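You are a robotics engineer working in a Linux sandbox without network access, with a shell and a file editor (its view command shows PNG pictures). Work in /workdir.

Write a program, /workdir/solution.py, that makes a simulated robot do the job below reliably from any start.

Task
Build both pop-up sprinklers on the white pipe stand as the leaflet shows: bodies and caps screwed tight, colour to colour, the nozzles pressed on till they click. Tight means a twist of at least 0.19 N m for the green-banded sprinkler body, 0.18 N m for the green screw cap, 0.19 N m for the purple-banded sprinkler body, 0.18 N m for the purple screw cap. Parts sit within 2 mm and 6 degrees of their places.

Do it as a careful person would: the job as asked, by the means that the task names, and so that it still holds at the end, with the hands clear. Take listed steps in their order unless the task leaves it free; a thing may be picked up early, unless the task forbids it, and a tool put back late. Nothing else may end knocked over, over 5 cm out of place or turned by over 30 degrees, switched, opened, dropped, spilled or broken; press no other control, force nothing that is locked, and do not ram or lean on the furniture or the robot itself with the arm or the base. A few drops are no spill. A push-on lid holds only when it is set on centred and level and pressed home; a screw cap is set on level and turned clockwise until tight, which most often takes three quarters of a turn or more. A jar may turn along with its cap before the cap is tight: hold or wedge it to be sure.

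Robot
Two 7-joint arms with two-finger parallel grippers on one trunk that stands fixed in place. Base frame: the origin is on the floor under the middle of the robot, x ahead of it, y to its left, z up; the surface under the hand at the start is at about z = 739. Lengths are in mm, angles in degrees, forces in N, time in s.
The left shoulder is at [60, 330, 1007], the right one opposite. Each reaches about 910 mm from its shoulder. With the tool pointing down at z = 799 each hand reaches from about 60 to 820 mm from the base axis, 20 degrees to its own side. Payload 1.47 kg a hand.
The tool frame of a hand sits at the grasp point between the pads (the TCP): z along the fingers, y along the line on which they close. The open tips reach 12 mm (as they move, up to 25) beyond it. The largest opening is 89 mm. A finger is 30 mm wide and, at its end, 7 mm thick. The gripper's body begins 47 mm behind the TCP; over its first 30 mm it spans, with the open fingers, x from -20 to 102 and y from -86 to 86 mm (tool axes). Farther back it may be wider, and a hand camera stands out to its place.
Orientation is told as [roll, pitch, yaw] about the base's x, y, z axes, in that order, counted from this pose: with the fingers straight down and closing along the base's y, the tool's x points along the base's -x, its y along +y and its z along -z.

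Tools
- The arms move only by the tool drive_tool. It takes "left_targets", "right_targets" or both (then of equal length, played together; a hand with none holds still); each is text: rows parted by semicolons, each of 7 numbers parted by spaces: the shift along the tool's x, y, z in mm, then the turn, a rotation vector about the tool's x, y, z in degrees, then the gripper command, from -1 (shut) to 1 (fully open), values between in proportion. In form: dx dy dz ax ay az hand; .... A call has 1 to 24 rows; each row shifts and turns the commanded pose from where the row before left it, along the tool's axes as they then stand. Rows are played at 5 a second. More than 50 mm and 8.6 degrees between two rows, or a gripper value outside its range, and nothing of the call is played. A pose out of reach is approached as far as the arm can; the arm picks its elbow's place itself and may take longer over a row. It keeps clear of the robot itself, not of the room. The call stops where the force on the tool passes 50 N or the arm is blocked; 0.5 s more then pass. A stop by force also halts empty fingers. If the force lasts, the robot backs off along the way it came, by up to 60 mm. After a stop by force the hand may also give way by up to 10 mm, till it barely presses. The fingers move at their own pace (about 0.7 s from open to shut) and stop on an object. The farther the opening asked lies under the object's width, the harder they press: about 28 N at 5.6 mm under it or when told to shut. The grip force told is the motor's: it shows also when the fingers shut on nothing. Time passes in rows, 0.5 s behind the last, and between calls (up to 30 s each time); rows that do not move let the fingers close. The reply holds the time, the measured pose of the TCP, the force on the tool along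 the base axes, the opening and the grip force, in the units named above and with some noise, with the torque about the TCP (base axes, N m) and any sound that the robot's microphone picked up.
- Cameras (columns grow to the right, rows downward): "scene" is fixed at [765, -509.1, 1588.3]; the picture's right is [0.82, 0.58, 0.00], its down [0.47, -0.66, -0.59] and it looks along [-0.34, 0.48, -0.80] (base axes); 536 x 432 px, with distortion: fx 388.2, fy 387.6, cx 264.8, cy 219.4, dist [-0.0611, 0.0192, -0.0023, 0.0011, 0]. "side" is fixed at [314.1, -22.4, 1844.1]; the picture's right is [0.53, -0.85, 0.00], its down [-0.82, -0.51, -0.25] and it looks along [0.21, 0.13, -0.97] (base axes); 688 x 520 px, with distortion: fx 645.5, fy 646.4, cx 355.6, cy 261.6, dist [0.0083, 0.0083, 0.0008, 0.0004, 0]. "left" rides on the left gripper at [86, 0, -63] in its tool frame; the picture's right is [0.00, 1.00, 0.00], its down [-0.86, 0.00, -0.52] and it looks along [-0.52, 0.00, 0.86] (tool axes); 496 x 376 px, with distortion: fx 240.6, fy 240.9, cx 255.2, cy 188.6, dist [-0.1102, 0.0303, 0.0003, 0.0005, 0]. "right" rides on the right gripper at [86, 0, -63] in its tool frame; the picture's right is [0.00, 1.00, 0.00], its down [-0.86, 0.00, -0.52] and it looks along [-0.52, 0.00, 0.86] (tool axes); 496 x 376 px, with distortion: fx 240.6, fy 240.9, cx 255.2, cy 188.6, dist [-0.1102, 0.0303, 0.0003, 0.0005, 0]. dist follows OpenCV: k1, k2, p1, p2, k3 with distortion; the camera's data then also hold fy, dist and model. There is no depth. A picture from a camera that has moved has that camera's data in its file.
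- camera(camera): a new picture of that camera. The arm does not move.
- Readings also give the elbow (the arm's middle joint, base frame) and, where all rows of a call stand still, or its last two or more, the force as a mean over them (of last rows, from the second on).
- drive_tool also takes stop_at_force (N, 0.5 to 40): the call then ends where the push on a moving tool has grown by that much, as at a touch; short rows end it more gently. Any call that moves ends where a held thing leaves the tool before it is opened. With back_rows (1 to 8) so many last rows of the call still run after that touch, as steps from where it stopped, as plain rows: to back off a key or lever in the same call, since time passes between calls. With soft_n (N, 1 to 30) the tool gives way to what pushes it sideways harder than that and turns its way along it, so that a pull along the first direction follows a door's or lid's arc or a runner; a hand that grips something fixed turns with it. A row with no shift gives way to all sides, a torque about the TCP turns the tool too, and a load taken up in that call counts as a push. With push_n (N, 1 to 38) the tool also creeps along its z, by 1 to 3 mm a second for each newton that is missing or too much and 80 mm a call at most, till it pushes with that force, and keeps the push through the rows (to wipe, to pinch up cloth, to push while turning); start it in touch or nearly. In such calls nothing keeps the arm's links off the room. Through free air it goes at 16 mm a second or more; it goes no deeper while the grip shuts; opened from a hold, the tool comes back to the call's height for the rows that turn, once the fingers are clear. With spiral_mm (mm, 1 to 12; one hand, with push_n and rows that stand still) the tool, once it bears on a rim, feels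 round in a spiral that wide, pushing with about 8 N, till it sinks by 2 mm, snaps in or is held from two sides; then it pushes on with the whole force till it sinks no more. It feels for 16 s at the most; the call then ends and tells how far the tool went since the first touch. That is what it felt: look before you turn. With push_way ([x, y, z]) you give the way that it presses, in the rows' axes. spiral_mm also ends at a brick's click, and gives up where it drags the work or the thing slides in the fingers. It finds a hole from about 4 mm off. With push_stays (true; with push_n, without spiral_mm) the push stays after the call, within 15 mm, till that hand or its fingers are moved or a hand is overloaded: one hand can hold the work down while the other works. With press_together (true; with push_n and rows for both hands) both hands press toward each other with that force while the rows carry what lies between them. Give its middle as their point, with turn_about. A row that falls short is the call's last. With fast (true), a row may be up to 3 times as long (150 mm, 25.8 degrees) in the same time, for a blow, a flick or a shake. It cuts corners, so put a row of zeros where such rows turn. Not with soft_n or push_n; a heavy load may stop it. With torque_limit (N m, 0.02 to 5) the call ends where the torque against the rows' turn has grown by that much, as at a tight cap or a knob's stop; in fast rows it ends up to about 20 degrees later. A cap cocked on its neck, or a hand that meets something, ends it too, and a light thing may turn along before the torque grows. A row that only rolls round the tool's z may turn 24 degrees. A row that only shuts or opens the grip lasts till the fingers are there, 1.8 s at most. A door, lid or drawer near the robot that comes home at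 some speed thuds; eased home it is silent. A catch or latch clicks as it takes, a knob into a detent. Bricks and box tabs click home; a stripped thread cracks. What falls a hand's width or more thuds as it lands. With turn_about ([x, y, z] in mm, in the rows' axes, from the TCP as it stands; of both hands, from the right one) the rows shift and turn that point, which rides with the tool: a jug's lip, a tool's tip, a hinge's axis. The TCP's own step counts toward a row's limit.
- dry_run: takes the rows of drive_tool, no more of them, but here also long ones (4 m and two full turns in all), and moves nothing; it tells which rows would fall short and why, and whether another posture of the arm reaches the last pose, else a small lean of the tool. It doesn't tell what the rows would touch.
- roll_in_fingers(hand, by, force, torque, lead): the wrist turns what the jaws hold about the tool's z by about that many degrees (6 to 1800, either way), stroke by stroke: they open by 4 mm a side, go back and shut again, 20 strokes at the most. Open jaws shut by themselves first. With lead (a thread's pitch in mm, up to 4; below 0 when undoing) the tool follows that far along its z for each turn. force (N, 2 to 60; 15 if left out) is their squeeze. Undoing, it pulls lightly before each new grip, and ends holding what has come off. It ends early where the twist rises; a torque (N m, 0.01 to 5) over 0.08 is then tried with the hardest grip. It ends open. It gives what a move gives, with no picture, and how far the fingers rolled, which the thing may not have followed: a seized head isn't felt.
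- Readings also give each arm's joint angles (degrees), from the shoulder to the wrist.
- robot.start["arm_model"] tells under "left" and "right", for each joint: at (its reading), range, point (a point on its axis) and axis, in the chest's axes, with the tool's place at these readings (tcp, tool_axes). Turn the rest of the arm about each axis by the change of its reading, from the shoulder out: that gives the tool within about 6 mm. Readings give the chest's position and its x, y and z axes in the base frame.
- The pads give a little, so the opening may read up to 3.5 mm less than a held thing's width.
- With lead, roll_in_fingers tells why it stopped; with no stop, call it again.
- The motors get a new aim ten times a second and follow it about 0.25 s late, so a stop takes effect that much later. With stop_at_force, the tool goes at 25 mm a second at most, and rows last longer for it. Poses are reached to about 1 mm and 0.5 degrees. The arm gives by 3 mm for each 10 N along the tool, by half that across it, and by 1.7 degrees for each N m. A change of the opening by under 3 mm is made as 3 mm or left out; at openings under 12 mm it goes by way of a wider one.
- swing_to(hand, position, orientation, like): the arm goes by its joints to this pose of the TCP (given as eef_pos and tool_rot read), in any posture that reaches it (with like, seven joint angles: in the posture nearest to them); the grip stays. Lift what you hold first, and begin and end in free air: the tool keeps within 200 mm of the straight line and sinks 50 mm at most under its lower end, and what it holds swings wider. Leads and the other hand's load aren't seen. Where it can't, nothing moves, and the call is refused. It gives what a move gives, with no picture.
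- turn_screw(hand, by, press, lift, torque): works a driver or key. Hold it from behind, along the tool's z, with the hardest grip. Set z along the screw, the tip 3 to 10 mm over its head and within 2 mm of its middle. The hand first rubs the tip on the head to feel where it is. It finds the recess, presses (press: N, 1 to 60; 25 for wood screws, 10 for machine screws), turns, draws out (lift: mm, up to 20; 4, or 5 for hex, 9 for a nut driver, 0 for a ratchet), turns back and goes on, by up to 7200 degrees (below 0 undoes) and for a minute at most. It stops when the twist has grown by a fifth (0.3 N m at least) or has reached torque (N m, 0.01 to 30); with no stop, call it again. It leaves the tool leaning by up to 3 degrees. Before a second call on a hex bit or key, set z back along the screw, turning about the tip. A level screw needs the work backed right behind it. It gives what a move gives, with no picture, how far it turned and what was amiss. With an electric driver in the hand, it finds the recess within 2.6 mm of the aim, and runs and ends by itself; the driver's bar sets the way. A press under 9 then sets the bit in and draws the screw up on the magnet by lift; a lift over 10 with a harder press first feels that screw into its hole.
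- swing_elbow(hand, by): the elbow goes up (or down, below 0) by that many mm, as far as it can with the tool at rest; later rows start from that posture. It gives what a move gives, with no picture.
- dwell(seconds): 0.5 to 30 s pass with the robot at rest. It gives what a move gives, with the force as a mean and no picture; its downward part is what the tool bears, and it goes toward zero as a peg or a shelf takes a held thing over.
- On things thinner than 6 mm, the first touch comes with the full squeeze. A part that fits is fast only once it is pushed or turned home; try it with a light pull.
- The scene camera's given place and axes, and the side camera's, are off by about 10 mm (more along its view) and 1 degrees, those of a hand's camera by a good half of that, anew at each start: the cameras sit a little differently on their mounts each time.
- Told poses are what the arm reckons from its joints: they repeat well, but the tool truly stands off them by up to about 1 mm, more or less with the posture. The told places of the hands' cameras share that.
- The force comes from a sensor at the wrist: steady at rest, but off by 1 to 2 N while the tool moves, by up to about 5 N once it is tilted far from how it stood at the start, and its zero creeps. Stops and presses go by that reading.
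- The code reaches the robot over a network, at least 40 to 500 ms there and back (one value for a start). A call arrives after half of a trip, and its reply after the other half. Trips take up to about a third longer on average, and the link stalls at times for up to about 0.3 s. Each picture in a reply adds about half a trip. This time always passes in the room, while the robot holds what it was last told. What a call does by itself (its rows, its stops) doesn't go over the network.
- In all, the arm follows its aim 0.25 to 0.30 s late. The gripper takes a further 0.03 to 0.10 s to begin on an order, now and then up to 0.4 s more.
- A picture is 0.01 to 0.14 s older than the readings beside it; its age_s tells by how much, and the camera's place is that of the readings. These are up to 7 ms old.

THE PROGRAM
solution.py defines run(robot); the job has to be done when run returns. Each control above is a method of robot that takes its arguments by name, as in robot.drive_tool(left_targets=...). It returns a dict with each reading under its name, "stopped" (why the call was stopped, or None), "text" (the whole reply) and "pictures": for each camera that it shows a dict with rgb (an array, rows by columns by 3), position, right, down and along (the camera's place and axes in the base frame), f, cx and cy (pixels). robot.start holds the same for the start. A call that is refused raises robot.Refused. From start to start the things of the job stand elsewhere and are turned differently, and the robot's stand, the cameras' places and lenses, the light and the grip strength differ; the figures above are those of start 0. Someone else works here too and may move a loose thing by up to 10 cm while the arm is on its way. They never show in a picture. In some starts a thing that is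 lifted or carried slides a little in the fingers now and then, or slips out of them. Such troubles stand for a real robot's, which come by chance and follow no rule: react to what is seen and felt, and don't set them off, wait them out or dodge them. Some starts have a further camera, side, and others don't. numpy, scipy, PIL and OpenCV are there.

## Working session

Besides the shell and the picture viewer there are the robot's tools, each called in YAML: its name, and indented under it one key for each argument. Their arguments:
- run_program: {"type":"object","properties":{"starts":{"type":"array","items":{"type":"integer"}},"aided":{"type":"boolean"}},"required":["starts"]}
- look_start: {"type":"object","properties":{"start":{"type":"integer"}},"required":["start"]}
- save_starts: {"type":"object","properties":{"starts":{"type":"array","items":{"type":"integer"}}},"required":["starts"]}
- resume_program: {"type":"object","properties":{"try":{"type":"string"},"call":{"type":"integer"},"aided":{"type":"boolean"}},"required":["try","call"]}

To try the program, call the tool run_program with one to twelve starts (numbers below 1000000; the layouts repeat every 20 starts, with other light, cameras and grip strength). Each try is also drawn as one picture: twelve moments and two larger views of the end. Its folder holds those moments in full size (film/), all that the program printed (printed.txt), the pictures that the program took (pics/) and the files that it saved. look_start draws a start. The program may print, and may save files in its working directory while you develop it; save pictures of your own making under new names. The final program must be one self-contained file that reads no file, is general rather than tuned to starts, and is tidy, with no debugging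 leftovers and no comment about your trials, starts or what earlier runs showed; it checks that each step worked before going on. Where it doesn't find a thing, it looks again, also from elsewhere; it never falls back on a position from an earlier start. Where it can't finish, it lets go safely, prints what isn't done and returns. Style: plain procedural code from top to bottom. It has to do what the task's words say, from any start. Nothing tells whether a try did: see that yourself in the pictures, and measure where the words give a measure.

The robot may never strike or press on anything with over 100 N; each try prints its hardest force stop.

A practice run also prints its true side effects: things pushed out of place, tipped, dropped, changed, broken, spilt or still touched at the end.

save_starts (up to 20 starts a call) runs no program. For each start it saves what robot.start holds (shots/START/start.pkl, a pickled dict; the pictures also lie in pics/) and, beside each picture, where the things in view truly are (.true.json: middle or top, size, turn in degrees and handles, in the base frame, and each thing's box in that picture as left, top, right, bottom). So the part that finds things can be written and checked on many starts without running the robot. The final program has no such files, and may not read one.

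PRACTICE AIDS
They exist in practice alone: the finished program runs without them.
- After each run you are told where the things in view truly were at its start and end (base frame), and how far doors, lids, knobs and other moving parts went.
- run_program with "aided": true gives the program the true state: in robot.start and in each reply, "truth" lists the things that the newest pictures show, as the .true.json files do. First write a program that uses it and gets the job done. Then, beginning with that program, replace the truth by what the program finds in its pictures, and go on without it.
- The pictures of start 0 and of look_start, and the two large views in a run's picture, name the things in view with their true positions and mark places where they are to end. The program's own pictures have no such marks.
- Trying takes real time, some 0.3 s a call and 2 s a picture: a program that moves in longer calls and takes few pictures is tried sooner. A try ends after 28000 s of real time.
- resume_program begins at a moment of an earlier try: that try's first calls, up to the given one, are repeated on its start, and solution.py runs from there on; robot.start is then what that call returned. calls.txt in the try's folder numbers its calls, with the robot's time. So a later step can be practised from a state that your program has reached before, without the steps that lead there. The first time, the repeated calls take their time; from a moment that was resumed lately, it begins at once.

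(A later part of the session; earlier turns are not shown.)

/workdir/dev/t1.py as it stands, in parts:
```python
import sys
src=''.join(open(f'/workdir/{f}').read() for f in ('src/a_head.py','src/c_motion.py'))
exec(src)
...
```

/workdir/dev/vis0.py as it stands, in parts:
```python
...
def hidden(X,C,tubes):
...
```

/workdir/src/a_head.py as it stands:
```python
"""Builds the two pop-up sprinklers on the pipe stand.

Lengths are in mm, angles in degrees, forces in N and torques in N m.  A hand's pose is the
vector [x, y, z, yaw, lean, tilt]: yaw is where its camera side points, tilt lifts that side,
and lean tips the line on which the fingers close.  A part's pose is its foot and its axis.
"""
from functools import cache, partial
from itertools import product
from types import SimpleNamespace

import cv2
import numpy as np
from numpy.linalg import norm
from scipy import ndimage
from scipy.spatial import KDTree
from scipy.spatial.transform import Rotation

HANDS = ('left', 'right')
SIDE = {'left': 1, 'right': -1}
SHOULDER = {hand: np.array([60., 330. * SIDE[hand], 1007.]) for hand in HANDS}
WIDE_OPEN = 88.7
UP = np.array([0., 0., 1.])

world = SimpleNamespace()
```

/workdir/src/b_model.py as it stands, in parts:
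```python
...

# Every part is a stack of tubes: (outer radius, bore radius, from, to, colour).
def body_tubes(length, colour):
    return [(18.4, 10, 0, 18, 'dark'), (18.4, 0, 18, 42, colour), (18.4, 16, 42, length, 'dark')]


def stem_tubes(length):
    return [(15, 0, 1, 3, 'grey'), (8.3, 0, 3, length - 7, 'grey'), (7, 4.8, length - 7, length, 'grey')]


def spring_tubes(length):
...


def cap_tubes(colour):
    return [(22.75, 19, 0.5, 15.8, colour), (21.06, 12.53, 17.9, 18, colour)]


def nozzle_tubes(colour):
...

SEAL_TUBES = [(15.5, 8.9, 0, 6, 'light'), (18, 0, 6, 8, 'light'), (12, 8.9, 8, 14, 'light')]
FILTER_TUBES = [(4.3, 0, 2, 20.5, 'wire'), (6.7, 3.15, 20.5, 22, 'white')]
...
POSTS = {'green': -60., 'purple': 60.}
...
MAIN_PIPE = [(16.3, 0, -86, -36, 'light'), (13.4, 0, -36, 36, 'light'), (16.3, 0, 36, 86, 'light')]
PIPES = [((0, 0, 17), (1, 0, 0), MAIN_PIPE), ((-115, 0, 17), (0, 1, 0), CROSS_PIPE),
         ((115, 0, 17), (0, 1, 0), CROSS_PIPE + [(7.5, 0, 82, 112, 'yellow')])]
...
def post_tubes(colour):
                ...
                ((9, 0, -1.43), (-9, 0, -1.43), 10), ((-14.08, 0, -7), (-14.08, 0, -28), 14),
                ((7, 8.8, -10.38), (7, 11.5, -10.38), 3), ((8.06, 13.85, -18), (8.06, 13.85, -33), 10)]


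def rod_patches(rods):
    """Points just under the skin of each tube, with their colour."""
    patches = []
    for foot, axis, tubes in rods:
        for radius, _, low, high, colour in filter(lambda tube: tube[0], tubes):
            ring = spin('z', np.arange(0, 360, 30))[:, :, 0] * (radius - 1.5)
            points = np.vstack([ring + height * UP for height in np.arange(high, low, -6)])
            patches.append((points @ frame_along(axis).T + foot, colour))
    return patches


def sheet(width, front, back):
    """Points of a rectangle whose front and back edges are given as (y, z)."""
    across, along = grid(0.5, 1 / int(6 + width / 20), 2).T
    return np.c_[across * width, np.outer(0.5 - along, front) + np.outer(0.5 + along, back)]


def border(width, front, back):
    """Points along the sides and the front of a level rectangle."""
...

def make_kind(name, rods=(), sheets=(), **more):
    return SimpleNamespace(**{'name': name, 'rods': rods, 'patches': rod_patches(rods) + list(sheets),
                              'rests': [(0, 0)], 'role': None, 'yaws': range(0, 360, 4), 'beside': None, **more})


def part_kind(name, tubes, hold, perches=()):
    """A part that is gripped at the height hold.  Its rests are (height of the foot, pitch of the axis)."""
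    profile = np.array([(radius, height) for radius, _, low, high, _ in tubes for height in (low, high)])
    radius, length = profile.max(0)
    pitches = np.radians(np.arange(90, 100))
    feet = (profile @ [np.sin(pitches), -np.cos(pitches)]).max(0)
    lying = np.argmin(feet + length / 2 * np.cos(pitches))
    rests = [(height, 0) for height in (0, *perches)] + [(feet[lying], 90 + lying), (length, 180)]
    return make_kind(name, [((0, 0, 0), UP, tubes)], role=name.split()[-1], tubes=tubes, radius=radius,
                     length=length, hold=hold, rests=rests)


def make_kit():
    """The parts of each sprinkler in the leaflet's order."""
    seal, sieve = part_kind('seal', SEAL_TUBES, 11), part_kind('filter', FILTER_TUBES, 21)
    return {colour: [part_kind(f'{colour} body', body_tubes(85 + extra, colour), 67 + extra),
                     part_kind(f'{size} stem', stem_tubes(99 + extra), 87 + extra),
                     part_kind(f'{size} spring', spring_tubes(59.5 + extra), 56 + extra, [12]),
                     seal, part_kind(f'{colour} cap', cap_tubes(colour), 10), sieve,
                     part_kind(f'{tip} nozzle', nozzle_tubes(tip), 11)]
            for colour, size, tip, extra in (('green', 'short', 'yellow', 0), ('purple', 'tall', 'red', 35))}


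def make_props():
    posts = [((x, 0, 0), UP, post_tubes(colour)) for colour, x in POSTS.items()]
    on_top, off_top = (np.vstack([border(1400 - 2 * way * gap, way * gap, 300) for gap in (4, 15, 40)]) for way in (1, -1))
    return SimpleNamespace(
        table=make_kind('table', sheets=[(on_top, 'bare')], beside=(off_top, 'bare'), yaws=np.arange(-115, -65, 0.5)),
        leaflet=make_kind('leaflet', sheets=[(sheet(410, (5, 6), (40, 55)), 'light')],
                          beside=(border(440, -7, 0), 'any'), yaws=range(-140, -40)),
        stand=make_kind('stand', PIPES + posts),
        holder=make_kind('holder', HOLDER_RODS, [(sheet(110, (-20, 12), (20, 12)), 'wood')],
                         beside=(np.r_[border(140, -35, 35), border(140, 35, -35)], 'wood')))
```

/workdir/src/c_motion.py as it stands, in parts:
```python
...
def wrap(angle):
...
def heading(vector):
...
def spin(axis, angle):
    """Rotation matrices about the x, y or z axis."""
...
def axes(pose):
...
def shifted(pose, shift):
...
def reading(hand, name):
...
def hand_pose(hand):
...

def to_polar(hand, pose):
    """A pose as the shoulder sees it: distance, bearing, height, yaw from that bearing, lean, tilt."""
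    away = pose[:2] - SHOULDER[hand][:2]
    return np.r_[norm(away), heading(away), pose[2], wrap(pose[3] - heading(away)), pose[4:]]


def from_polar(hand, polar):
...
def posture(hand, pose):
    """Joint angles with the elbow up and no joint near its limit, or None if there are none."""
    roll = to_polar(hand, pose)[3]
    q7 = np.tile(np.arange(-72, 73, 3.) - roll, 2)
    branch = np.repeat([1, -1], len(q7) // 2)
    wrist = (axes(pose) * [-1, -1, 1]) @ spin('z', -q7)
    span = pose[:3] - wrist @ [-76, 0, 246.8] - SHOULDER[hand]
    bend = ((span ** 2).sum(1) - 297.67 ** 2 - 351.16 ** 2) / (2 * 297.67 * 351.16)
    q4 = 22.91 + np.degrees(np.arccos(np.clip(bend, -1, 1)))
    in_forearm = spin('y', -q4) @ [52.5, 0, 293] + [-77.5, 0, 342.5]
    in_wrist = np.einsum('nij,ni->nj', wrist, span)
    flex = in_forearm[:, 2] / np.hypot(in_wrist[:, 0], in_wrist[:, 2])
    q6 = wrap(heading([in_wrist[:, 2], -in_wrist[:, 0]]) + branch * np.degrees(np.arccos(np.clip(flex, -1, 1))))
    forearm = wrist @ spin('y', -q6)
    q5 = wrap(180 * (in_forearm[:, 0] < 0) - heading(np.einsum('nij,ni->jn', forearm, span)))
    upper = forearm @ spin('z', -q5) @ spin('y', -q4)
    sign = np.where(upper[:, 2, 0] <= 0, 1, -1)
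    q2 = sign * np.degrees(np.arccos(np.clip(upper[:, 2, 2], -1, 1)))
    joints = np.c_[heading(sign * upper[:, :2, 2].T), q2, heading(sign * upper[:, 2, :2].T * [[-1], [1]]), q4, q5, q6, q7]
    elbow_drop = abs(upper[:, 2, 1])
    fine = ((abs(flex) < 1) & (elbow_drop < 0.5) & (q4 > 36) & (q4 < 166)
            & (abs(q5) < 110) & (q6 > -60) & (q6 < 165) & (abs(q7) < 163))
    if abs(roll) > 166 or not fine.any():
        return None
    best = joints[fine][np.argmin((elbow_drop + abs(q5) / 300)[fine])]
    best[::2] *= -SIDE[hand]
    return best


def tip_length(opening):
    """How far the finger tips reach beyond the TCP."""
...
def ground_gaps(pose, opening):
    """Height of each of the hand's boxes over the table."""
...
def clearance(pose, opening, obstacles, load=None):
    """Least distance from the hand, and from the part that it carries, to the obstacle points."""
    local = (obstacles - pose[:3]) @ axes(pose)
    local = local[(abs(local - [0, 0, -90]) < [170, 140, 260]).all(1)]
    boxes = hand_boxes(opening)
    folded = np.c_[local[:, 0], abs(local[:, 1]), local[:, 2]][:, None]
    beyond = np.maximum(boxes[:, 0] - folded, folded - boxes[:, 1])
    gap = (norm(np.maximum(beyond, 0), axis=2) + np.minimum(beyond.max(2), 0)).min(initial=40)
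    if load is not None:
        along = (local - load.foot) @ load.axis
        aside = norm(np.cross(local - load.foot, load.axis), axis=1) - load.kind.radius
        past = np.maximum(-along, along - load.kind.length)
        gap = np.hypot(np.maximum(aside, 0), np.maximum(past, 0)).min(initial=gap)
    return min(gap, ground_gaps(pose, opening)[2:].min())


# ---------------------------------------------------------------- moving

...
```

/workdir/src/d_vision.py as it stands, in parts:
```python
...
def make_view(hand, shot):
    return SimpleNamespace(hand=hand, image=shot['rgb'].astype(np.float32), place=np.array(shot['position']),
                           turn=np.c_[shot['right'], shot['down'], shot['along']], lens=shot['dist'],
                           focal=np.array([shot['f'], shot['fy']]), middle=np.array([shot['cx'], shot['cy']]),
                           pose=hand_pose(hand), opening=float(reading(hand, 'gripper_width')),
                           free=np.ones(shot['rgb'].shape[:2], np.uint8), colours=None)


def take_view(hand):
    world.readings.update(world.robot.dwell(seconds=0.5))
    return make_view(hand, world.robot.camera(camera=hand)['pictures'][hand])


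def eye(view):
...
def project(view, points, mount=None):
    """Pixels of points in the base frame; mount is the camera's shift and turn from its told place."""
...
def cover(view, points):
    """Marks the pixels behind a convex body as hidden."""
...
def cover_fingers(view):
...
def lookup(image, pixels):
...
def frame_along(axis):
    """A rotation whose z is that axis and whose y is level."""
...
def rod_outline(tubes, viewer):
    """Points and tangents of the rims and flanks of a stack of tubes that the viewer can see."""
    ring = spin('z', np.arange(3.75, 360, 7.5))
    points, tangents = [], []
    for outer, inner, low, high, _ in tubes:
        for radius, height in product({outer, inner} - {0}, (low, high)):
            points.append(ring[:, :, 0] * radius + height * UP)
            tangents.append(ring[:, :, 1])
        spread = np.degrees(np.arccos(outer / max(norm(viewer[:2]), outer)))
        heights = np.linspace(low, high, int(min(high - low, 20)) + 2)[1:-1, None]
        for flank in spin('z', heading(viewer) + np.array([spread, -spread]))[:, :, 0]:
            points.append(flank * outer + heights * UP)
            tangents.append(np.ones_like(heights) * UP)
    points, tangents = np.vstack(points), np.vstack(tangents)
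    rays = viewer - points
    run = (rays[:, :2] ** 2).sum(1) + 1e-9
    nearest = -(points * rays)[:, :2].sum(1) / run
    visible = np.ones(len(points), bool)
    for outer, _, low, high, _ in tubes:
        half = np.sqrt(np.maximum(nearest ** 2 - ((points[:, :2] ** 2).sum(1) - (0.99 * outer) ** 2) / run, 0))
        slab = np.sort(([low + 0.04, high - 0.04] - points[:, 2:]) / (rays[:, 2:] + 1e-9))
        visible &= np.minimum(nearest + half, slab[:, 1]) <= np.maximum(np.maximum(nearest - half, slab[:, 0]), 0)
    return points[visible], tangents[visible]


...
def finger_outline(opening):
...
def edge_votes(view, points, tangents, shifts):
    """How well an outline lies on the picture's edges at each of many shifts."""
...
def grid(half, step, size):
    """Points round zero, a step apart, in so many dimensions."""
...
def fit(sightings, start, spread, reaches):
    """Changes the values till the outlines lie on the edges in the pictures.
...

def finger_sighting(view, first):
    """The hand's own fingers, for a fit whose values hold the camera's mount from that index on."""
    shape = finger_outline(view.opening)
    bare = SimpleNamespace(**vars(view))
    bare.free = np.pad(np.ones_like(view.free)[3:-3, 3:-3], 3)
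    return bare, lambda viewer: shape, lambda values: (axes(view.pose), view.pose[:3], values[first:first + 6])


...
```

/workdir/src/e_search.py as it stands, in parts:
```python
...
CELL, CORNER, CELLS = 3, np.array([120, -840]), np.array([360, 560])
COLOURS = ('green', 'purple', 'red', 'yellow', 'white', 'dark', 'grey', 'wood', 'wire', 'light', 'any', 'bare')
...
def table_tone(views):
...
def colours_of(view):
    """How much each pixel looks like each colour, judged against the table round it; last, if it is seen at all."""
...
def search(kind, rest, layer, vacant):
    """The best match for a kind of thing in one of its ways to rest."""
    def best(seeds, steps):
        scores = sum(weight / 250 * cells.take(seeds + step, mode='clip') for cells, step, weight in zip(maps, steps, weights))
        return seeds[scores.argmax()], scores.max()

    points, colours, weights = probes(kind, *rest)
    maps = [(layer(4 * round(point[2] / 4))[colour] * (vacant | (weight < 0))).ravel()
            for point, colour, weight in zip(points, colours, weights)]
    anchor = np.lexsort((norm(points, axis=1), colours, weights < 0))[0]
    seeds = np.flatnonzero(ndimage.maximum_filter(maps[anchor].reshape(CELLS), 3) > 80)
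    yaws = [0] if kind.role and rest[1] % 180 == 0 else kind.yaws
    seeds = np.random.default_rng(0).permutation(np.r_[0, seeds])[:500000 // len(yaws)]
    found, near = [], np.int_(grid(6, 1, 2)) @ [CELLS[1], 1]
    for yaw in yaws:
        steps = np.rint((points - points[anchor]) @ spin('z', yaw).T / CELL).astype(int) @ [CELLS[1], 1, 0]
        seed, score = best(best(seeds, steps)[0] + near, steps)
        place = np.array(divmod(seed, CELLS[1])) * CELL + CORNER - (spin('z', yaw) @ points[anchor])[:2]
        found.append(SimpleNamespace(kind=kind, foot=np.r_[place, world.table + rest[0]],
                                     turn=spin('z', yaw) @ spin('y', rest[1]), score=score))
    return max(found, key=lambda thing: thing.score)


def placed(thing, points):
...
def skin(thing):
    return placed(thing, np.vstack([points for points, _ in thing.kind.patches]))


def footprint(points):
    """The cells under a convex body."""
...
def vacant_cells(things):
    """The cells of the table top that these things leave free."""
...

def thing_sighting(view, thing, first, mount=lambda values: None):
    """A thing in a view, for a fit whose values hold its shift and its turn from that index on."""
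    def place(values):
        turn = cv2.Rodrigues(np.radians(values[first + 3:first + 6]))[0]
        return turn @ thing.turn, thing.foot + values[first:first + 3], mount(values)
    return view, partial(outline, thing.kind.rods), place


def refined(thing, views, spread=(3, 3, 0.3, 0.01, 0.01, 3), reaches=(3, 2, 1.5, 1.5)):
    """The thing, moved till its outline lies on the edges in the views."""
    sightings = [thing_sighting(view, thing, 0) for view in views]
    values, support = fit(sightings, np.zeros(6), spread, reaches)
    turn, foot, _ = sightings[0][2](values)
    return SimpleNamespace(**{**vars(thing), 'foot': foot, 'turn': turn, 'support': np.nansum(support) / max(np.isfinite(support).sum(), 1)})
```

```bash
cd /workdir && cp -r src src_old && python3 - <<'E'
import re
def sub(f,a,b):
    s=open(f).read(); assert s.count(a)==1,(f,a,s.count(a)); open(f,'w').write(s.replace(a,b))
def between(f,a,b,new):
    s=open(f).read(); i=s.index(a); j=s.index(b,i) if b else len(s); open(f,'w').write(s[:i]+new+s[j:])
sub('src/a_head.py','world = SimpleNamespace()\n\n','''world = SimpleNamespace()


class Retry(Exception):
    """Things are not as expected, so the step has to begin again."""
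''')
f='src/b_model.py'
sub(f,"# Every part is a stack","""# The parts of a sprinkler in the leaflet's order, and how high over the table their feet come to sit.
SEATS = {'post': 0, 'body': 42, 'stem': 58, 'spring': 61.5, 'seal': 121, 'cap': 118, 'filter': 136.5, 'nozzle': 150.4}
STEPS = list(SEATS)[1:]
TALLER = {'green': 0, 'purple': 35}


# Every part is a stack""")
s=open(f).read().replace('0, 0, 17)','0, 0, 16.4)').replace('115, 0, 17)','115, 0, 16.4)'); open(f,'w').write(s)
between(f,'def rod_patches','def sheet','''def rod_patches(rods):
    """Points just under the outer skin of the tubes, with their colour."""
    patches = []
    for foot, axis, tubes in rods:
        for radius, _, low, high, colour in tubes:
            ring = spin('z', np.arange(0, 360, 30))[:, :, 0] * (radius - 1.5)
            rings = [ring + height * UP for height in np.arange(high, low, -6)
                     if not any(other[0] > radius and other[2] < height < other[3] for other in tubes)]
            if radius and colour and rings:
                patches.append((np.vstack(rings) @ frame_along(axis).T + foot, colour))
    return patches


''')
between(f,'def make_kind','def part_kind','''def make_kind(name, rods=(), sheets=(), **more):
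    patches = rod_patches(rods) + list(sheets)
    return SimpleNamespace(**{'name': name, 'role': name.split()[-1], 'rods': rods, 'patches': patches,
                              'bulk': np.vstack([points for points, _ in patches]), 'rests': [(0, 0)],
                              'yaws': range(0, 360, 4), 'beside': None, **more})


''')
sub(f,"role=name.split()[-1], tubes=tubes, radius=radius,\n                     length=length, hold=hold, rests=rests)","tubes=tubes, radius=radius, length=length, hold=hold, rests=rests)")
between(f,'def make_kit','def make_props','''def make_kit():
    """For each colour, the kinds of its parts by their role."""
    shared, kit = [part_kind('seal', SEAL_TUBES, 14.3), part_kind('filter', FILTER_TUBES, 20)], {}
    for colour, size, tip in (('green', 'short', 'yellow'), ('purple', 'tall', 'red')):
        extra = TALLER[colour]
        kinds = [part_kind('post', post_tubes(colour), 0),
                 part_kind(f'{colour} body', body_tubes(85 + extra, colour), 65.5 + extra),
                 part_kind(f'{size} stem', stem_tubes(99 + extra), 85.5 + extra),
                 part_kind(f'{size} spring', spring_tubes(59.5 + extra), 55 + extra, [12]),
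                 part_kind(f'{colour} cap', cap_tubes(colour), 8.5),
                 part_kind(f'{tip} nozzle', nozzle_tubes(tip), 9.5)]
        kit[colour] = {kind.role: kind for kind in kinds + shared}
    return kit


''')
sub(f,"    posts = [((x, 0, 0), UP, post_tubes(colour)) for colour, x in POSTS.items()]\n","")
sub(f,"        stand=make_kind('stand', PIPES + posts),\n","")
sub(f,"beside=(border(440, -7, 0), 'any'), yaws=range(-140, -40)),","bulk=sheet(430, (-2, 0), (193, 270)), beside=(border(440, -7, 0), 'any'), yaws=range(-140, -40)),")
open(f,'a').write('''

def seat(colour, role):
    return SEATS[role] + TALLER[colour] * (SEATS[role] > 100)


def stack(colour, shown=SEATS):
    """The tubes of a post and of the parts on it; those not shown have no colour and only hide the others."""
    return [(outer, inner, low + seat(colour, role), high + seat(colour, role), role in shown and tint)
            for role in world.fitted[colour] for outer, inner, low, high, tint in world.kit[colour][role].tubes]


def stack_height(colour):
    return max(tube[3] for tube in stack(colour))


def stand_kind():
    return make_kind('stand', PIPES + [((x, 0, 0), UP, stack(colour)) for colour, x in POSTS.items()])
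''')

f='src/c_motion.py'
sub(f,'''def to_polar''','''def opening_of(hand):
    return float(reading(hand, 'gripper_width'))


def to_polar''')
sub(f,'''        along = (local - load.foot) @ load.axis
        aside = norm(np.cross(local - load.foot, load.axis), axis=1) - load.kind.radius
''','''        along = (local - load.foot) @ load.turn[:, 2]
        aside = norm(np.cross(local - load.foot, load.turn[:, 2]), axis=1) - load.kind.radius
''')
between(f,'# ---------------------------------------------------------------- moving',None,'''def room(hand, pose, opening, obstacles, load=None):
    """The clearance of the hand and the wrist; far below zero where the arm cannot or must not go."""
    joints = posture(hand, pose)
    if joints is None or SIDE[hand] * pose[1] < -280:
        return -99
    wrist = pose[:3] - (axes(pose) * [-1, -1, 1]) @ spin('z', SIDE[hand] * joints[6]) @ WRIST
    around = min(norm(obstacles - wrist, axis=1).min(initial=200), wrist[2] - world.table) - 60
    return min(clearance(pose, opening, obstacles, load), around)


def sweep(hand, start, end):
    """Poses, a row apart, that lead round the shoulder from one polar pose to another."""
    change = abs(end - start)
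    way = norm([change[0], np.radians(change[1]) * max(start[0], end[0]), change[2]])
    turn = abs((end - start)[[1, 3]].sum()) + change[4:].sum()
    return [from_polar(hand, polar) for polar in np.linspace(start, end, int(max(way / 35, turn / 8.3)) + 2)]


def raised(hand, polar, height, level):
    """That polar pose lifted to a height, pointing down if asked, and drawn in as far as the reach needs."""
    polar = np.r_[polar[:2], max(polar[2], height), polar[3], polar[4:] * (not level)]
    for distance in np.linspace(polar[0], 470, 16):
        polar[0] = distance
        if posture(hand, from_polar(hand, polar)) is not None:
            break
    return polar


def safe_height(load):
    """How high the TCP goes for the fingers and their load to pass over all parts, wherever these stand."""
    tallest = max(135, *map(stack_height, POSTS))
    return world.table + tallest + 20 + max(25, norm(load.foot) if load else 0)


def access(hand, pose, opening, obstacles, load=None):
    """The least room at a pose and on the way down to it."""
    least, end = room(hand, pose, opening, obstacles, load), to_polar(hand, pose)
    if least < 0:
        return least
    way = sweep(hand, raised(hand, end, safe_height(load), False), end)[:-1]
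    return min(least, *(room(hand, step, opening, obstacles, load) for step in way))


def route(hand, goal):
    """The ends of the legs of the lowest way up, across and down that keeps clear of everything known."""
    obstacles, options = obstacle_points(), []
    start, end = to_polar(hand, hand_pose(hand)), to_polar(hand, goal)
    for height in safe_height(world.load) + np.arange(0, 200, 30):
        corners = [raised(hand, start, height, False), raised(hand, start, height, True),
                   raised(hand, end, height, True), raised(hand, end, height, False), end]
        spare = min(clearance(pose, opening_of(hand), obstacles, world.load) - 18
                    for pair in zip(corners, corners[1:4]) for pose in sweep(hand, *pair))
        options.append((spare, corners))
        if spare >= 0:
            break
    return max(options, key=lambda option: option[0])[1]


# ---------------------------------------------------------------- moving

def drive(hand, poses, **options):
    """Plays one row for each step from pose to pose, beginning where the hand stands; tells if they were cut short."""
    command = np.clip(2 * world.opening[hand] / WIDE_OPEN - 1, -1, 1)
    rows = []
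    for before, after in zip(poses, poses[1:]):
        turn = Rotation.from_matrix(axes(before).T @ axes(after)).as_rotvec(degrees=True)
        row = np.r_[(after - before)[:3] @ axes(before), turn, command]
        rows.append(' '.join(f'{value:.3f}' for value in row))
    for first in range(0, len(rows), 24):
        reply = world.robot.drive_tool(**{f'{hand}_targets': ';'.join(rows[first:first + 24])}, **options)
        world.readings.update(reply)
        world.clicked |= 'snap' in reply['text'] or 'click' in reply['text']
        dev_drive(hand, reply, options)  #DEV
        check_hold()
        if reply['stopped']:
            return True
    return False


def check_hold():
    if world.load and opening_of(world.load.hand) < world.load.width - 5:
        name, world.load, world.doubt = world.load.kind.name, None, True
        raise Retry(f'the {name} has left the fingers')


def move(hand, goal, step=30, **options):
    """Goes to a near pose in a straight line."""
    start = hand_pose(hand)
    change = np.r_[goal[:3] - start[:3], wrap(goal[3:] - start[3:])]
    count = int(max(norm(change[:3]) / step, abs(change[3:]).sum() / 8)) + 1
    return drive(hand, np.linspace(start, start + change, count + 1), **options)


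def nudge(hand, shift, step=30):
    move(hand, shifted(hand_pose(hand), shift), step)


def tare(hand):
    world.tare = [reading(hand, 'ft_force'), reading(hand, 'ft_torque')] @ axes(hand_pose(hand))


def felt(hand):
    """The force and the torque on the tool since it was tared."""
    return [reading(hand, 'ft_force'), reading(hand, 'ft_torque')] - world.tare @ axes(hand_pose(hand)).T


def settle(hand, goal, tolerance):
    """Takes out what the finger tips, or the foot of their load, miss a pose by, unless they touch something."""
    point = world.load.foot if world.load else 20 * UP
    for _ in range(8):
        here = hand_pose(hand)
        miss = (goal - here)[:3] + (axes(goal) - axes(here)) @ point
        if norm(miss * [1, 1, 0.6]) < tolerance or norm(felt(hand)[0]) > 3:
            break
        nudge(hand, 0.6 * miss)


def grip(hand, opening):
    world.opening[hand] = min(opening, WIDE_OPEN)
    drive(hand, [hand_pose(hand)] * 2)
    return opening_of(hand)


def swing(hand, goal):
    """Goes to a pose in free air by the joints, which also brings the arm into its usual posture."""
    angles = Rotation.from_matrix(axes(goal) * [-1, 1, -1]).as_euler('xyz', degrees=True)
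    joints = posture(hand, goal)
    if joints is not None:
        with suppress(world.robot.Refused):
            world.readings.update(world.robot.swing_to(hand=hand, position=goal[:3].tolist(),
                                                       orientation=angles.tolist(), like=joints.tolist()))
    check_hold()
    return arrived(hand, goal)


def arrived(hand, goal):
    miss = hand_pose(hand) - goal
    return norm(miss[:3]) < 6 and norm(wrap(miss[3:])) < 3


def follow_route(hand, goal):
    for corner in route(hand, goal):
        pose = from_polar(hand, corner)
        if not arrived(hand, pose):
            drive(hand, sweep(hand, to_polar(hand, hand_pose(hand)), corner))
        if not arrived(hand, pose): log('FELL SHORT', hand, pose.round(), hand_pose(hand).round(), reading(hand, 'joint angles'), world.readings['stopped'])  #DEV
        if not arrived(hand, pose) and not swing(hand, pose):
            raise Retry(f'the {hand} arm did not get there')


def park(hand):
    if not arrived(hand, PARKED[hand]):
        follow_route(hand, PARKED[hand])


def travel(hand, goal):
    """Takes the hand to any pose, after the other one has gone aside."""
    park(HANDS[hand == 'left'])
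    follow_route(hand, goal)
''')
sub(f,"wrist @ [-76, 0, 246.8]","wrist @ WRIST")
sub('src/a_head.py',"WIDE_OPEN = 88.7\n","PARKED = {hand: np.array([380., 560 * SIDE[hand], 1080, 35 * SIDE[hand], 0, 0]) for hand in HANDS}\nWRIST = np.array([-76, 0, 246.8])\nWIDE_OPEN = 88.7\n")
sub('src/a_head.py',"from functools","from contextlib import suppress\nfrom functools")
f='src/d_vision.py'
sub(f,"opening=float(reading(hand, 'gripper_width'))","opening=opening_of(hand)")
sub(f,"    return make_view(hand, world.robot.camera(camera=hand)['pictures'][hand])","    check_hold()\n    reply = world.robot.camera(camera=hand)\n    dev_view(hand, reply)  #DEV\n    return make_view(hand, reply['pictures'][hand])")
sub(f,"    for outer, inner, low, high, _ in tubes:\n        for radius","    for outer, inner, low, high, _ in filter(lambda tube: tube[4], tubes):\n        for radius")
between(f,'def finger_sighting',None,'''def finger_sighting(view):
    shape = finger_outline(view.opening)
    view.free[:3] = view.free[-3:] = view.free[:, :3] = view.free[:, -3:] = 0
    return view, lambda viewer: shape, lambda mount: (axes(view.pose), view.pose[:3], mount)


def mount_from_fingers(views):
    """Where a hand's camera sits on its mount, from the fingers that it sees, and how well they fit."""
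    sightings, shifts, votes = [finger_sighting(view) for view in views], grid(21, 1.5, 3) * [1, 1, 1.5], 0
    for view in views:
        points, tangents = finger_outline(view.opening) @ axes(view.pose).T
        votes += edge_votes(view, points + view.pose[:3], tangents, -shifts @ view.turn.T)
    fits = [fit(sightings, np.r_[shift, 0, 0, 0], [10, 10, 20, 1, 1, 1], (5, 4, 3, 2, 2))
            for shift in shifts[np.argsort(-votes)[:8]]]
    mount, support = max(fits, key=lambda result: result[1].mean())
    return mount + ROUNDED_EDGES, support.mean()
''')
sub('src/b_model.py',"(8.06, 13.85, -33), 10)]\n","(8.06, 13.85, -33), 10)]\n# A camera's mount, found from these sharp edges, is corrected by this for the rounding of the real ones.\nROUNDED_EDGES = (0, 0.63, -0.25, 0.35, 0, 0)\n")
f='src/e_search.py'
sub(f,"[0] if kind.role and rest[1]","[0] if kind.role in SEATS and rest[1]")
sub(f,"    return placed(thing, np.vstack([points for points, _ in thing.kind.patches]))\n","""    return placed(thing, thing.kind.bulk)


def changed(thing, **changes):
    return SimpleNamespace(**{**vars(thing), **changes})
""")
between(f,'def thing_sighting',None,'''def refined(thing, views, spread=(3, 3, 0.3, 0.01, 0.01, 3), reaches=(3, 2, 1.5, 1.5)):
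    """The thing, shifted and turned till its outline lies on the edges in the views."""
    def place(values):
        return cv2.Rodrigues(np.radians(values[3:]))[0] @ thing.turn, thing.foot + values[:3], None

    values, support = fit([(view, partial(outline, thing.kind.rods), place) for view in views], np.zeros(6), spread, reaches)
    turn, foot, _ = place(values)
    return changed(thing, foot=foot, turn=turn, support=np.nansum(support) / max(np.isfinite(support).sum(), 1))


def likeness(thing, views):
    """How much of a thing shows its own colours in the best of the views; 1 if none of them sees its place."""
    shares = []
    for view in views:
        seen = np.vstack([lookup(colours_of(view), project(view, placed(thing, points)))[:, [COLOURS.index(colour), -1]]
                          for points, colour in thing.kind.patches]).mean(0)
        if seen[1] > 0.5:
            shares.append(seen[0] / seen[1])
    return max(shares, default=1)
''')
E
cat > src/f_survey.py <<'E'


# ---------------------------------------------------------------- keeping track of the table

# Where the left hand looks from, as x, y, yaw and tilt; the right one mirrors it.
LOOKOUTS = [(640, 470, 15, 31), (640, 150, 0, 31), (400, 160, 0, 31), (370, 160, -165, 15), (400, 480, 0, 31),
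            (370, 480, 165, 15)]
SEARCH_ORDER = ('body', 'cap', 'nozzle', 'stem', 'seal', 'holder', 'spring', 'filter')


def lookouts(hand, shift=0):
    return [np.array([x - shift, (y + 2 * shift) * SIDE[hand], 1070, yaw * SIDE[hand], 0, tilt], float)
            for x, y, yaw, tilt in LOOKOUTS]


def calibrate(hand):
    """Finds how the hand's camera sits on its mount, against another background if need be."""
    results = []
    for pose in lookouts(hand):
        travel(hand, pose)
        grip(hand, 20)
        narrow = take_view(hand)
        grip(hand, WIDE_OPEN)
        results.append(mount_from_fingers([take_view(hand), narrow]))
        if results[-1][1] > 0.88:
            break
    log('mount', hand, results)  #DEV
    world.mount[hand] = max(results, key=lambda result: result[1])[0]


def obstacle_points(without=None):
    boxes = np.argwhere(world.clutter[::4, ::4]) * 4 * CELL + CORNER
    return np.vstack([np.c_[boxes, np.full(len(boxes), world.table + height)] for height in (40, 100)]
                     + [skin(thing) for thing in (world.stand, world.leaflet, *world.loose) if thing and thing is not without])


def find_stand(views, layer):
    stand = search(stand_kind(), (0, 0), layer, np.ones(CELLS, bool))
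    return refined(stand, views, (5, 5, 10, 0.01, 0.01, 3), (6, 5, 4, 3, 2, 1.5))


def table_layers(views):
    """Colour layers of the views without the floor, the leaflet and the sprinklers."""
    masked = []
    for view in views:
        mask = changed(view, free=cv2.fillPoly(np.zeros_like(view.free), [np.int32(project(view, world.rim))], 1))
        for thing in (world.leaflet, *map(post, POSTS)):
            cover(mask, skin(thing))
        masked.append(changed(view, colours=colours_of(view) * mask.free[..., None]))
    return cache(partial(colour_layer, masked))


def post(colour, shown=SEATS):
    """A post of the stand with the parts on it, as a thing."""
    return changed(world.stand, kind=make_kind('post', [((0, 0, 0), UP, stack(colour, shown))]),
                   foot=np.r_[placed(world.stand, (POSTS[colour], 0, 0))[:2], world.table])


def merit(thing):
    return thing.score + thing.support + 0.05 * (thing.turn[2, 2] > 0.5)


def identify(kind, views, layer):
    """The best match for a kind of thing at the places that the known things leave free."""
    vacant = vacant_cells([thing for thing in (world.stand, *world.loose) if (kind.role, thing.kind.role) != ('spring', 'holder')])
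    return max((refined(search(kind, rest, layer, vacant), views) for rest in kind.rests), key=merit)


def survey():
    """Looks over the whole table, each time from other places, and finds everything on it."""
    views = []
    for hand in HANDS:
        for pose in lookouts(hand, (0, 30, -20)[world.surveys % 3]):
            if posture(hand, pose) is not None:
                travel(hand, pose)
                if world.opening[hand] < WIDE_OPEN:
                    grip(hand, WIDE_OPEN)
                views.append(look(hand))
        world.tone[hand] = table_tone([view for view in views if view.hand == hand])
    world.stand = find_stand(views, cache(partial(colour_layer, views)))
    if not world.surveys:
        world.table = world.stand.foot[2]
    layer = cache(partial(colour_layer, views))
    table = search(world.props.table, (0, 0), layer, np.ones(CELLS, bool))
    world.rim = placed(table, np.r_[border(1390, 5, 375), border(-1390, 745, 375)])
    top = footprint(world.rim)
    world.leaflet = search(world.props.leaflet, (0, 0), layer, ndimage.minimum_filter(top, 30))
    top &= ~footprint(skin(world.leaflet))
    layer = table_layers(views)
    world.clutter = ndimage.maximum_filter(ndimage.minimum_filter((layer(0)[COLOURS.index('bare')] < 100) & top, 20), 34)
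    world.top, world.loose = ndimage.maximum_filter(top, 9), []
    kinds = [world.kit[colour][role] for colour in ('purple', 'green') for role in STEPS if role not in world.fitted[colour]]
    for kind in sorted(kinds + [world.props.holder] * 2, key=lambda kind: SEARCH_ORDER.index(kind.role)):
        thing = identify(kind, views, layer)
        dev_found('survey', thing)  #DEV
        if merit(thing) > 0.85:
            world.loose.append(thing)
    if not world.surveys:
        solid = [thing for thing in world.loose if thing.kind.role in SEARCH_ORDER[:5]] + [world.stand]
        world.table += np.median([refined(thing, views, (3, 3, 5, 0.01, 0.01, 3)).foot[2] - resting_height(thing) for thing in solid])
    log('table', round(world.table, 1), 'stand', world.stand.foot.round(1), round(world.stand.score, 2), round(world.stand.support, 2))  #DEV
    world.surveys, world.doubt = world.surveys + 1, False


def resting_height(thing):
    return world.table + thing.rest[0]


def find(kind, colour):
    """The loose part of that kind that lies nearest to the post of that colour."""
    for _ in range(4):
        found = [thing for thing in world.loose if thing.kind is kind]
        if found and not world.doubt:
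            return min(found, key=lambda thing: norm(thing.foot - post(colour).foot) - norm(thing.foot - world.stand.foot))
        survey()
    raise RuntimeError(f'the {kind.name} is nowhere to be seen')


def viewpoints(hand, target, yaw):
    """Two poses at a safe height that see the target from different sides, the last one near that yaw."""
    obstacles, poses = obstacle_points(), []
    for tilt, turn, rise in product((0, 15, -15, 30, 45), range(-180, 180, 30), (0, 60)):
        pose = np.array([0., 0, 0, yaw + turn, 0, tilt])
        ahead, _, along = axes(pose).T
        line = target - 35 * ahead * bool(world.load)
        pose[:3] = line + along * (safe_height(world.load) + rise - line[2]) / along[2]
        if room(hand, pose, opening_of(hand) if world.load else WIDE_OPEN, obstacles, world.load) > 18:
            poses.append((abs(tilt) + rise / 2, pose[:3] + 86 * ahead - 63 * along, pose))
    if not poses:
        raise Retry(f'the {hand} hand cannot look there')
    _, camera, last = min(poses, key=lambda option: option[0] + abs(option[2][3] - yaw) / 10)
    return min(poses, key=lambda option: option[0] - min(norm(option[1] - camera), 145))[2], last


def look(hand):
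    """A picture in which the fingers and their load count as hidden."""
    view = cover_fingers(take_view(hand))
    if world.load:
        follow_load(view)
        cover(view, placed(carried(), world.load.kind.bulk * [1.2, 1.2, 1] - [[0, 0, 0]]))
    return view


def inspect(hand, target, yaw):
    """Two views of a place, after making sure that the things round it still are where they were."""
    views = []
    for pose in viewpoints(hand, target, yaw):
        travel(hand, pose)
        if not world.load and world.opening[hand] < WIDE_OPEN:
            grip(hand, WIDE_OPEN)
        views.append(look(hand))
    near = [thing for thing in (world.stand, *world.loose) if norm((thing.foot - target)[:2]) < 200]
    log('  near', [(thing.kind.name, round(float(likeness(thing, views)), 2)) for thing in near])  #DEV
    for thing in near:
        if likeness(thing, views) < 0.15:
            world.doubt = True
            world.loose = [other for other in world.loose if other is not thing]
            raise Retry(f'the {thing.kind.name} is not where it was')
    return views
E
cat > src/g_plan.py <<'E'


# ---------------------------------------------------------------- choosing grips

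SLACK = 14
TILTS = (0, 8, -8, 16, -16, 28, -28, 35, -35, 45, -45, 55, 62)


def upright(thing):
    return thing.turn[2, 2] > 0.5


def lying(thing):
    return abs(thing.turn[2, 2]) < 0.5


def in_hand(thing, pose):
    """A part in the axes of a hand whose pads have centred it."""
    axis = thing.turn[:, 2] @ axes(pose)
    return changed(thing, foot=(thing.foot - pose[:3]) @ axes(pose) * [1, 0, 1], turn=spin('y', heading(axis[[2, 0]])))


def carried():
    """The part in the hand, in the base frame."""
    pose = hand_pose(world.load.hand)
    return changed(world.load, foot=pose[:3] + axes(pose) @ world.load.foot, turn=axes(pose) @ world.load.turn)


def slant(load):
    """The tilt at which the hand holds its load upright."""
    return heading(load.turn[[2, 0], 2] * [-1, 1])


def holding(load, foot, yaw):
    """The pose that stands the load on that foot; a load held upside down is laid on its side."""
    pose = np.array([0, 0, 0, yaw, 0, np.fmod(slant(load), 90)])
    return shifted(pose, foot - axes(pose) @ load.foot)


def off_table(pose, opening):
    return shifted(pose, max(0, 0.5 - ground_gaps(pose, opening)[0]) * UP)


def grasp(thing, tilt, yaw):
    """The pose that grips a part, with the low corner of the pads where it lies low, and the load that this gives."""
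    kind = thing.kind
    if lying(thing):
        yaw += wrap(2 * (heading(thing.turn[:, 2]) - yaw)) / 2
    by_foot = not (upright(thing) or lying(thing)) or (kind.role == 'seal' and tilt != 0)
    hold = 8 if by_foot else kind.hold
    width = 2 * max(radius for radius, _, low, high, _ in kind.tubes if low - 5.5 < hold < high + 5.5)
    point, pose = placed(thing, hold * UP), np.array([0., 0, 0, yaw, 0, tilt])
    for aside in -np.sign(tilt) * np.arange(11):
        pose[:3] = point - axes(pose) @ [aside, 0, tip_length(width) - 5.5]
        if ground_gaps(pose, width)[0] > 1.5:
            break
    pose = off_table(pose, width)
    return pose, changed(in_hand(thing, pose), width=width)


def work_yaws(hand, load, colour):
    """The longest clockwise run of yaws at which the hand can bring its load onto a post."""
    foot, obstacles = post(colour).foot, obstacle_points()
    obstacles = obstacles[norm((obstacles - foot)[:, :2], axis=1) > 25]
    runs = [[]]
    for yaw in heading(foot - SHOULDER[hand]) + np.arange(147, -148, -21):
        high = holding(load, foot + (stack_height(colour) + 15) * UP, yaw)
        low = holding(load, foot + seat(colour, load.kind.role) * UP, yaw)
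        if room(hand, low, load.width + SLACK, obstacles) > 5 and access(hand, high, load.width + SLACK, obstacles, load) > 5:
            runs[-1].append(yaw)
        else:
            runs.append([])
    return max(runs, key=len)


def can_fit(hand, load, colour):
    return abs(slant(load)) < 70 and len(work_yaws(hand, load, colour)) > 3 * (load.kind.role in ('body', 'cap'))


def staging(hand, load, colour, origin):
    """A free spot where the hand can set its load down for the hand that works best at the post, and a yaw for it."""
    foot, obstacles = post(colour).foot, obstacle_points()
    fitter = min(HANDS, key=lambda other: abs(norm((foot - SHOULDER[other])[:2]) - 470))
    free = ndimage.distance_transform_edt(vacant_cells([world.stand, *world.loose]), CELL)[::9, ::9]
    spots = np.argwhere(free > 45) * 9 * CELL + CORNER
    costs = norm(spots - origin[:2], axis=1) + norm(spots - foot[:2], axis=1) - 10 * np.minimum(free[free > 45], 90)
    spots = [spot for spot in spots[np.argsort(costs)] if 340 < norm(spot - SHOULDER[fitter][:2]) < 620
             and norm(spot - SHOULDER[hand][:2]) < 720 and SIDE[fitter] * spot[1] > -230]
    best, height = (6, None), world.table + load.kind.rests[-2][0] * (abs(slant(load)) > 90)
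    for spot, turn in product(spots[:80], (0, 35, -35, 70, -70, 110, -110, 145, -145)):
        spot, yaw = np.r_[spot, height], heading(spot - SHOULDER[hand][:2]) + turn
        gap = access(hand, off_table(holding(load, spot, yaw), load.width), load.width + SLACK, obstacles, load)
        best = max(best, (gap, (spot, yaw)), key=lambda option: option[0])
        if gap > 20:
            break
    return best[1]


def plan(thing, colour):
    """The hand, tilt and yaw to pick a part with, and whether it then goes straight to its post."""
    options, detours, best = [], {}, (np.inf, None)
    obstacles = obstacle_points(thing)
    for hand, tilt, turn in product(HANDS, TILTS, range(0, 360, 180 if lying(thing) else 15)):
        pose, load = grasp(thing, tilt, heading(thing.turn[:, 2]) + turn)
        if abs(slant(load)) < 66 or (not lying(thing) and abs(slant(load)) < 156):
            distance, _, _, roll, _, _ = to_polar(hand, pose)
            awkward = 15 * (tilt != 0) + (tilt ** 2 + np.fmod(slant(load), 90) ** 2) / 45
            options.append((awkward + abs(roll) / 20 + abs(distance - 480) / 20, hand, pose, load))
    for cost, hand, pose, load in sorted(options, key=lambda option: option[0]):
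        key = hand, round(slant(load))
        if cost + detours.get(key, 0) >= best[0]:
            continue
        gap = access(hand, pose, load.width + SLACK, obstacles)
        if gap < 2:
            continue
        if key not in detours:
            detours[key] = detour(hand, thing, load, colour)
        total = cost + detours[key] + max(14 - gap, 0) ** 2
        if total < best[0]:
            best = total, (hand, pose[5], pose[3], detours[key] != STAGING_COST)
    if best[1] is None:
        raise RuntimeError(f'no hand can get at the {thing.kind.name}')
    log('PLAN', thing.kind.name, thing.foot.round(), round(best[0]), best[1])  #DEV
    return best[1]


STAGING_COST = 100


def detour(hand, thing, load, colour):
    """What the way to the post adds to a grip's cost.  Parts that are pressed or screwed go on at a slant only if they must."""
    if can_fit(hand, load, colour):
        if abs(slant(load)) < 1 or load.kind.role in ('stem', 'spring', 'filter'):
            return 0
        straight = grasp(changed(thing, turn=np.eye(3)), 0, 0)[1]
        if upright(thing) and not any(can_fit(other, straight, colour) for other in HANDS):
            return 0
    return STAGING_COST if staging(hand, load, colour, thing.foot) else np.inf
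E
cat > src/h_work.py <<'E'


# ---------------------------------------------------------------- picking up and setting down

def pick(hand, thing, tilt, yaw):
    """Looks at a part again from near, grips it and lifts it."""
    views = inspect(hand, placed(thing, thing.kind.length / 2 * UP), yaw)
    world.loose = [other for other in world.loose if other is not thing]
    seen = identify(thing.kind, views, table_layers(views))
    dev_found('close', seen)  #DEV
    if norm(seen.foot - thing.foot) > 15 or seen.turn[:, 2] @ thing.turn[:, 2] < 0.9:
        if merit(seen) > 1:
            world.loose.append(seen)
        raise Retry(f'the {thing.kind.name} lies otherwise than it seemed')
    world.loose.append(seen)
    pose, load = grasp(seen, tilt, yaw)
    rise = (skin(seen)[:, 2].max() - world.table + 14 - ground_gaps(pose, load.width)[0]) * UP
    grip(hand, load.width + SLACK)
    travel(hand, shifted(pose, rise))
    views.append(look(hand))
    thing = refined(seen, views, (3, 3, 1, 0.01, 0.01, 3))
    log('  low', (thing.foot - seen.foot).round(2), 'z', round(thing.foot[2] - resting_height(thing), 2), round(thing.support, 2), round(refined(thing, views[-1:], [0.01] * 6, [1.5]).support, 2), round(float(likeness(thing, views[-1:])), 2))  #DEV
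    if likeness(thing, views[-1:]) < 0.15:
        raise Retry(f'the {thing.kind.name} is not under the hand')
    thing.foot[2] = resting_height(thing)
    pose, load = grasp(thing, tilt, yaw)
    tare(hand)
    settle(hand, shifted(pose, rise), 1.5)
    move(hand, shifted(pose, 1.5 * UP), 5, stop_at_force=5)
    if not arrived(hand, pose):
        move(hand, shifted(pose, rise))
        raise Retry(f'the fingers met something over the {thing.kind.name}')
    settle(hand, pose, 0.5)
    grip(hand, load.width + 4)
    before = hand_pose(hand)
    width = grip(hand, 0)
    log('  gripped', width, load.width, (before - pose).round(2), (hand_pose(hand) - before).round(2), felt(hand)[0].round(1))  #DEV
    if not -4 < width - load.width < 2:
        grip(hand, load.width + SLACK)
        move(hand, shifted(pose, rise))
        raise Retry(f'the fingers did not get the {thing.kind.name}')
    world.loose.pop()
    world.load = changed(in_hand(thing, before), hand=hand, width=load.width)
    nudge(hand, 35 * UP, 7)


def slid(load, values):
    """The load after it has shifted between the pads and turned about the point where they hold it."""
    turn, pivot = spin('y', values[2]), placed(load, load.kind.hold * UP)
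    return changed(load, foot=pivot + turn @ (load.foot - pivot) + [values[0], 0, values[1]], turn=turn @ load.turn)


def follow_load(view):
    """Notes it if the view shows that the load has slid in the fingers."""
    def place(values):
        load = slid(world.load, values)
        return axes(view.pose) @ load.turn, view.pose[:3] + axes(view.pose) @ load.foot, None

    sighting = view, partial(outline, world.load.kind.rods), place
    values, support = fit([sighting], np.zeros(3), (1, 1, 3), (4, 3, 2, 1.5))
    log('  load', values.round(2), support.round(2), fit([sighting], np.zeros(3), (1, 1, 3), (1.5,))[1].round(2), fit([sighting], np.zeros(3), (1, .001, .001), (3, 2, 1.5))[0][0].round(2), opening_of(view.hand))  #DEV


def let_go(hand, height):
    """Opens the fingers and lifts them over that height."""
    opening, world.load = opening_of(hand) + SLACK, None
    grip(hand, opening)
    nudge(hand, max(height + 12 - world.table - ground_gaps(hand_pose(hand), opening)[0], 5) * UP, 12)


def set_down(colour):
    """Stands the load on a free spot of the table, from where it can be picked up well."""
    hand = world.load.hand
    place = staging(hand, world.load, colour, carried().foot)
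    if place is None:
        raise RuntimeError(f'there is no room for the {world.load.kind.name}')
    spot, yaw = place
    inspect(hand, spot, yaw)
    travel(hand, holding(world.load, spot + 30 * UP, yaw))
    look(hand)
    pose = off_table(holding(world.load, spot, yaw), world.load.width)
    tare(hand)
    move(hand, shifted(pose, 15 * UP))
    if not move(hand, shifted(pose, 3 * UP), 3, stop_at_force=4):
        sink(hand, spot, spot[2] - 15, 2)
    rest = world.load.kind.rests[-2 * (spot[2] > world.table)]
    thing = carried()
    log('  set down', (thing.foot - spot).round(1), felt(hand)[0].round(1))  #DEV
    thing = changed(thing, rest=rest, turn=spin('z', heading(thing.turn[:, 2])) @ spin('y', rest[1]))
    world.loose.append(thing)
    let_go(hand, skin(thing)[:, 2].max())


# ---------------------------------------------------------------- fitting

def sink(hand, aim, floor, force, step=1.5):
    """Lowers the load in small steps till its foot is at the floor or it pushes with that force.

    It keeps over the aim while it is free, and gives way to side forces once it touches.
    """
    for _ in range(100):
        foot, push = carried().foot, felt(hand)[0]
        dev_step(hand, aim)  #DEV
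        if foot[2] <= floor or push[2] >= force:
            break
        aside = 0.5 * (aim - foot)[:2] if norm(push) < 1.5 else 0.15 * push[:2]
        nudge(hand, np.r_[np.clip(aside, -1.5, 1.5), -min(step, max(foot[2] - floor, 1))])
    return foot[2]


def comply(hand, push, turn=0, **options):
    """One small move that gives way to side forces, brings the push nearer to that asked and turns the load."""
    here, foot = hand_pose(hand), carried().foot
    shift = np.clip((felt(hand)[0] - push * UP) * [0.15, 0.15, 0.4], -2, 2)
    poses = [np.r_[foot + spin('z', turn * share) @ (here[:3] - foot) + shift * share, here[3] + turn * share, here[4:]]
             for share in np.linspace(0, 1, int(abs(turn) / 8.3) + 2)]
    stopped = drive(hand, poses, **options)
    dev_step(hand, None)  #DEV
    return stopped


def bear(hand, push):
    for _ in range(12):
        if norm(felt(hand)[0] - push * UP) < 1.5:
            break
        comply(hand, push)


def thread(hand, aim, rim, depth):
    """Lowers the load past a rim; where it catches there, it tries again a little to the side."""
    for radius, angle in [(0, 0), *product((0.8, 1.6, 2.4), range(0, 360, 60))]:
        spot = aim + radius * spin('z', angle + 37 * radius)[:, 0]
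        if radius: log('  PECK', radius, angle)  #DEV
        if sink(hand, spot, rim - depth - 0.5, 3) < rim - depth:
            return carried().foot
        bear(hand, 0)
        nudge(hand, 4 * UP)
    raise Retry(f'the {world.load.kind.name} does not go in')


def twist(hand):
    """The torque against a clockwise turn of the load about its axis."""
    force, torque = felt(hand)
    return (torque + np.cross(hand_pose(hand)[:3] - carried().foot, force))[2]


def regrip(hand, yaw):
    """Opens the fingers, turns back round the part to that yaw and grips it again."""
    bear(hand, 0)
    load, foot, start = world.load, carried().foot, hand_pose(hand)
    back = (yaw - start[3]) % 360
    world.load = None
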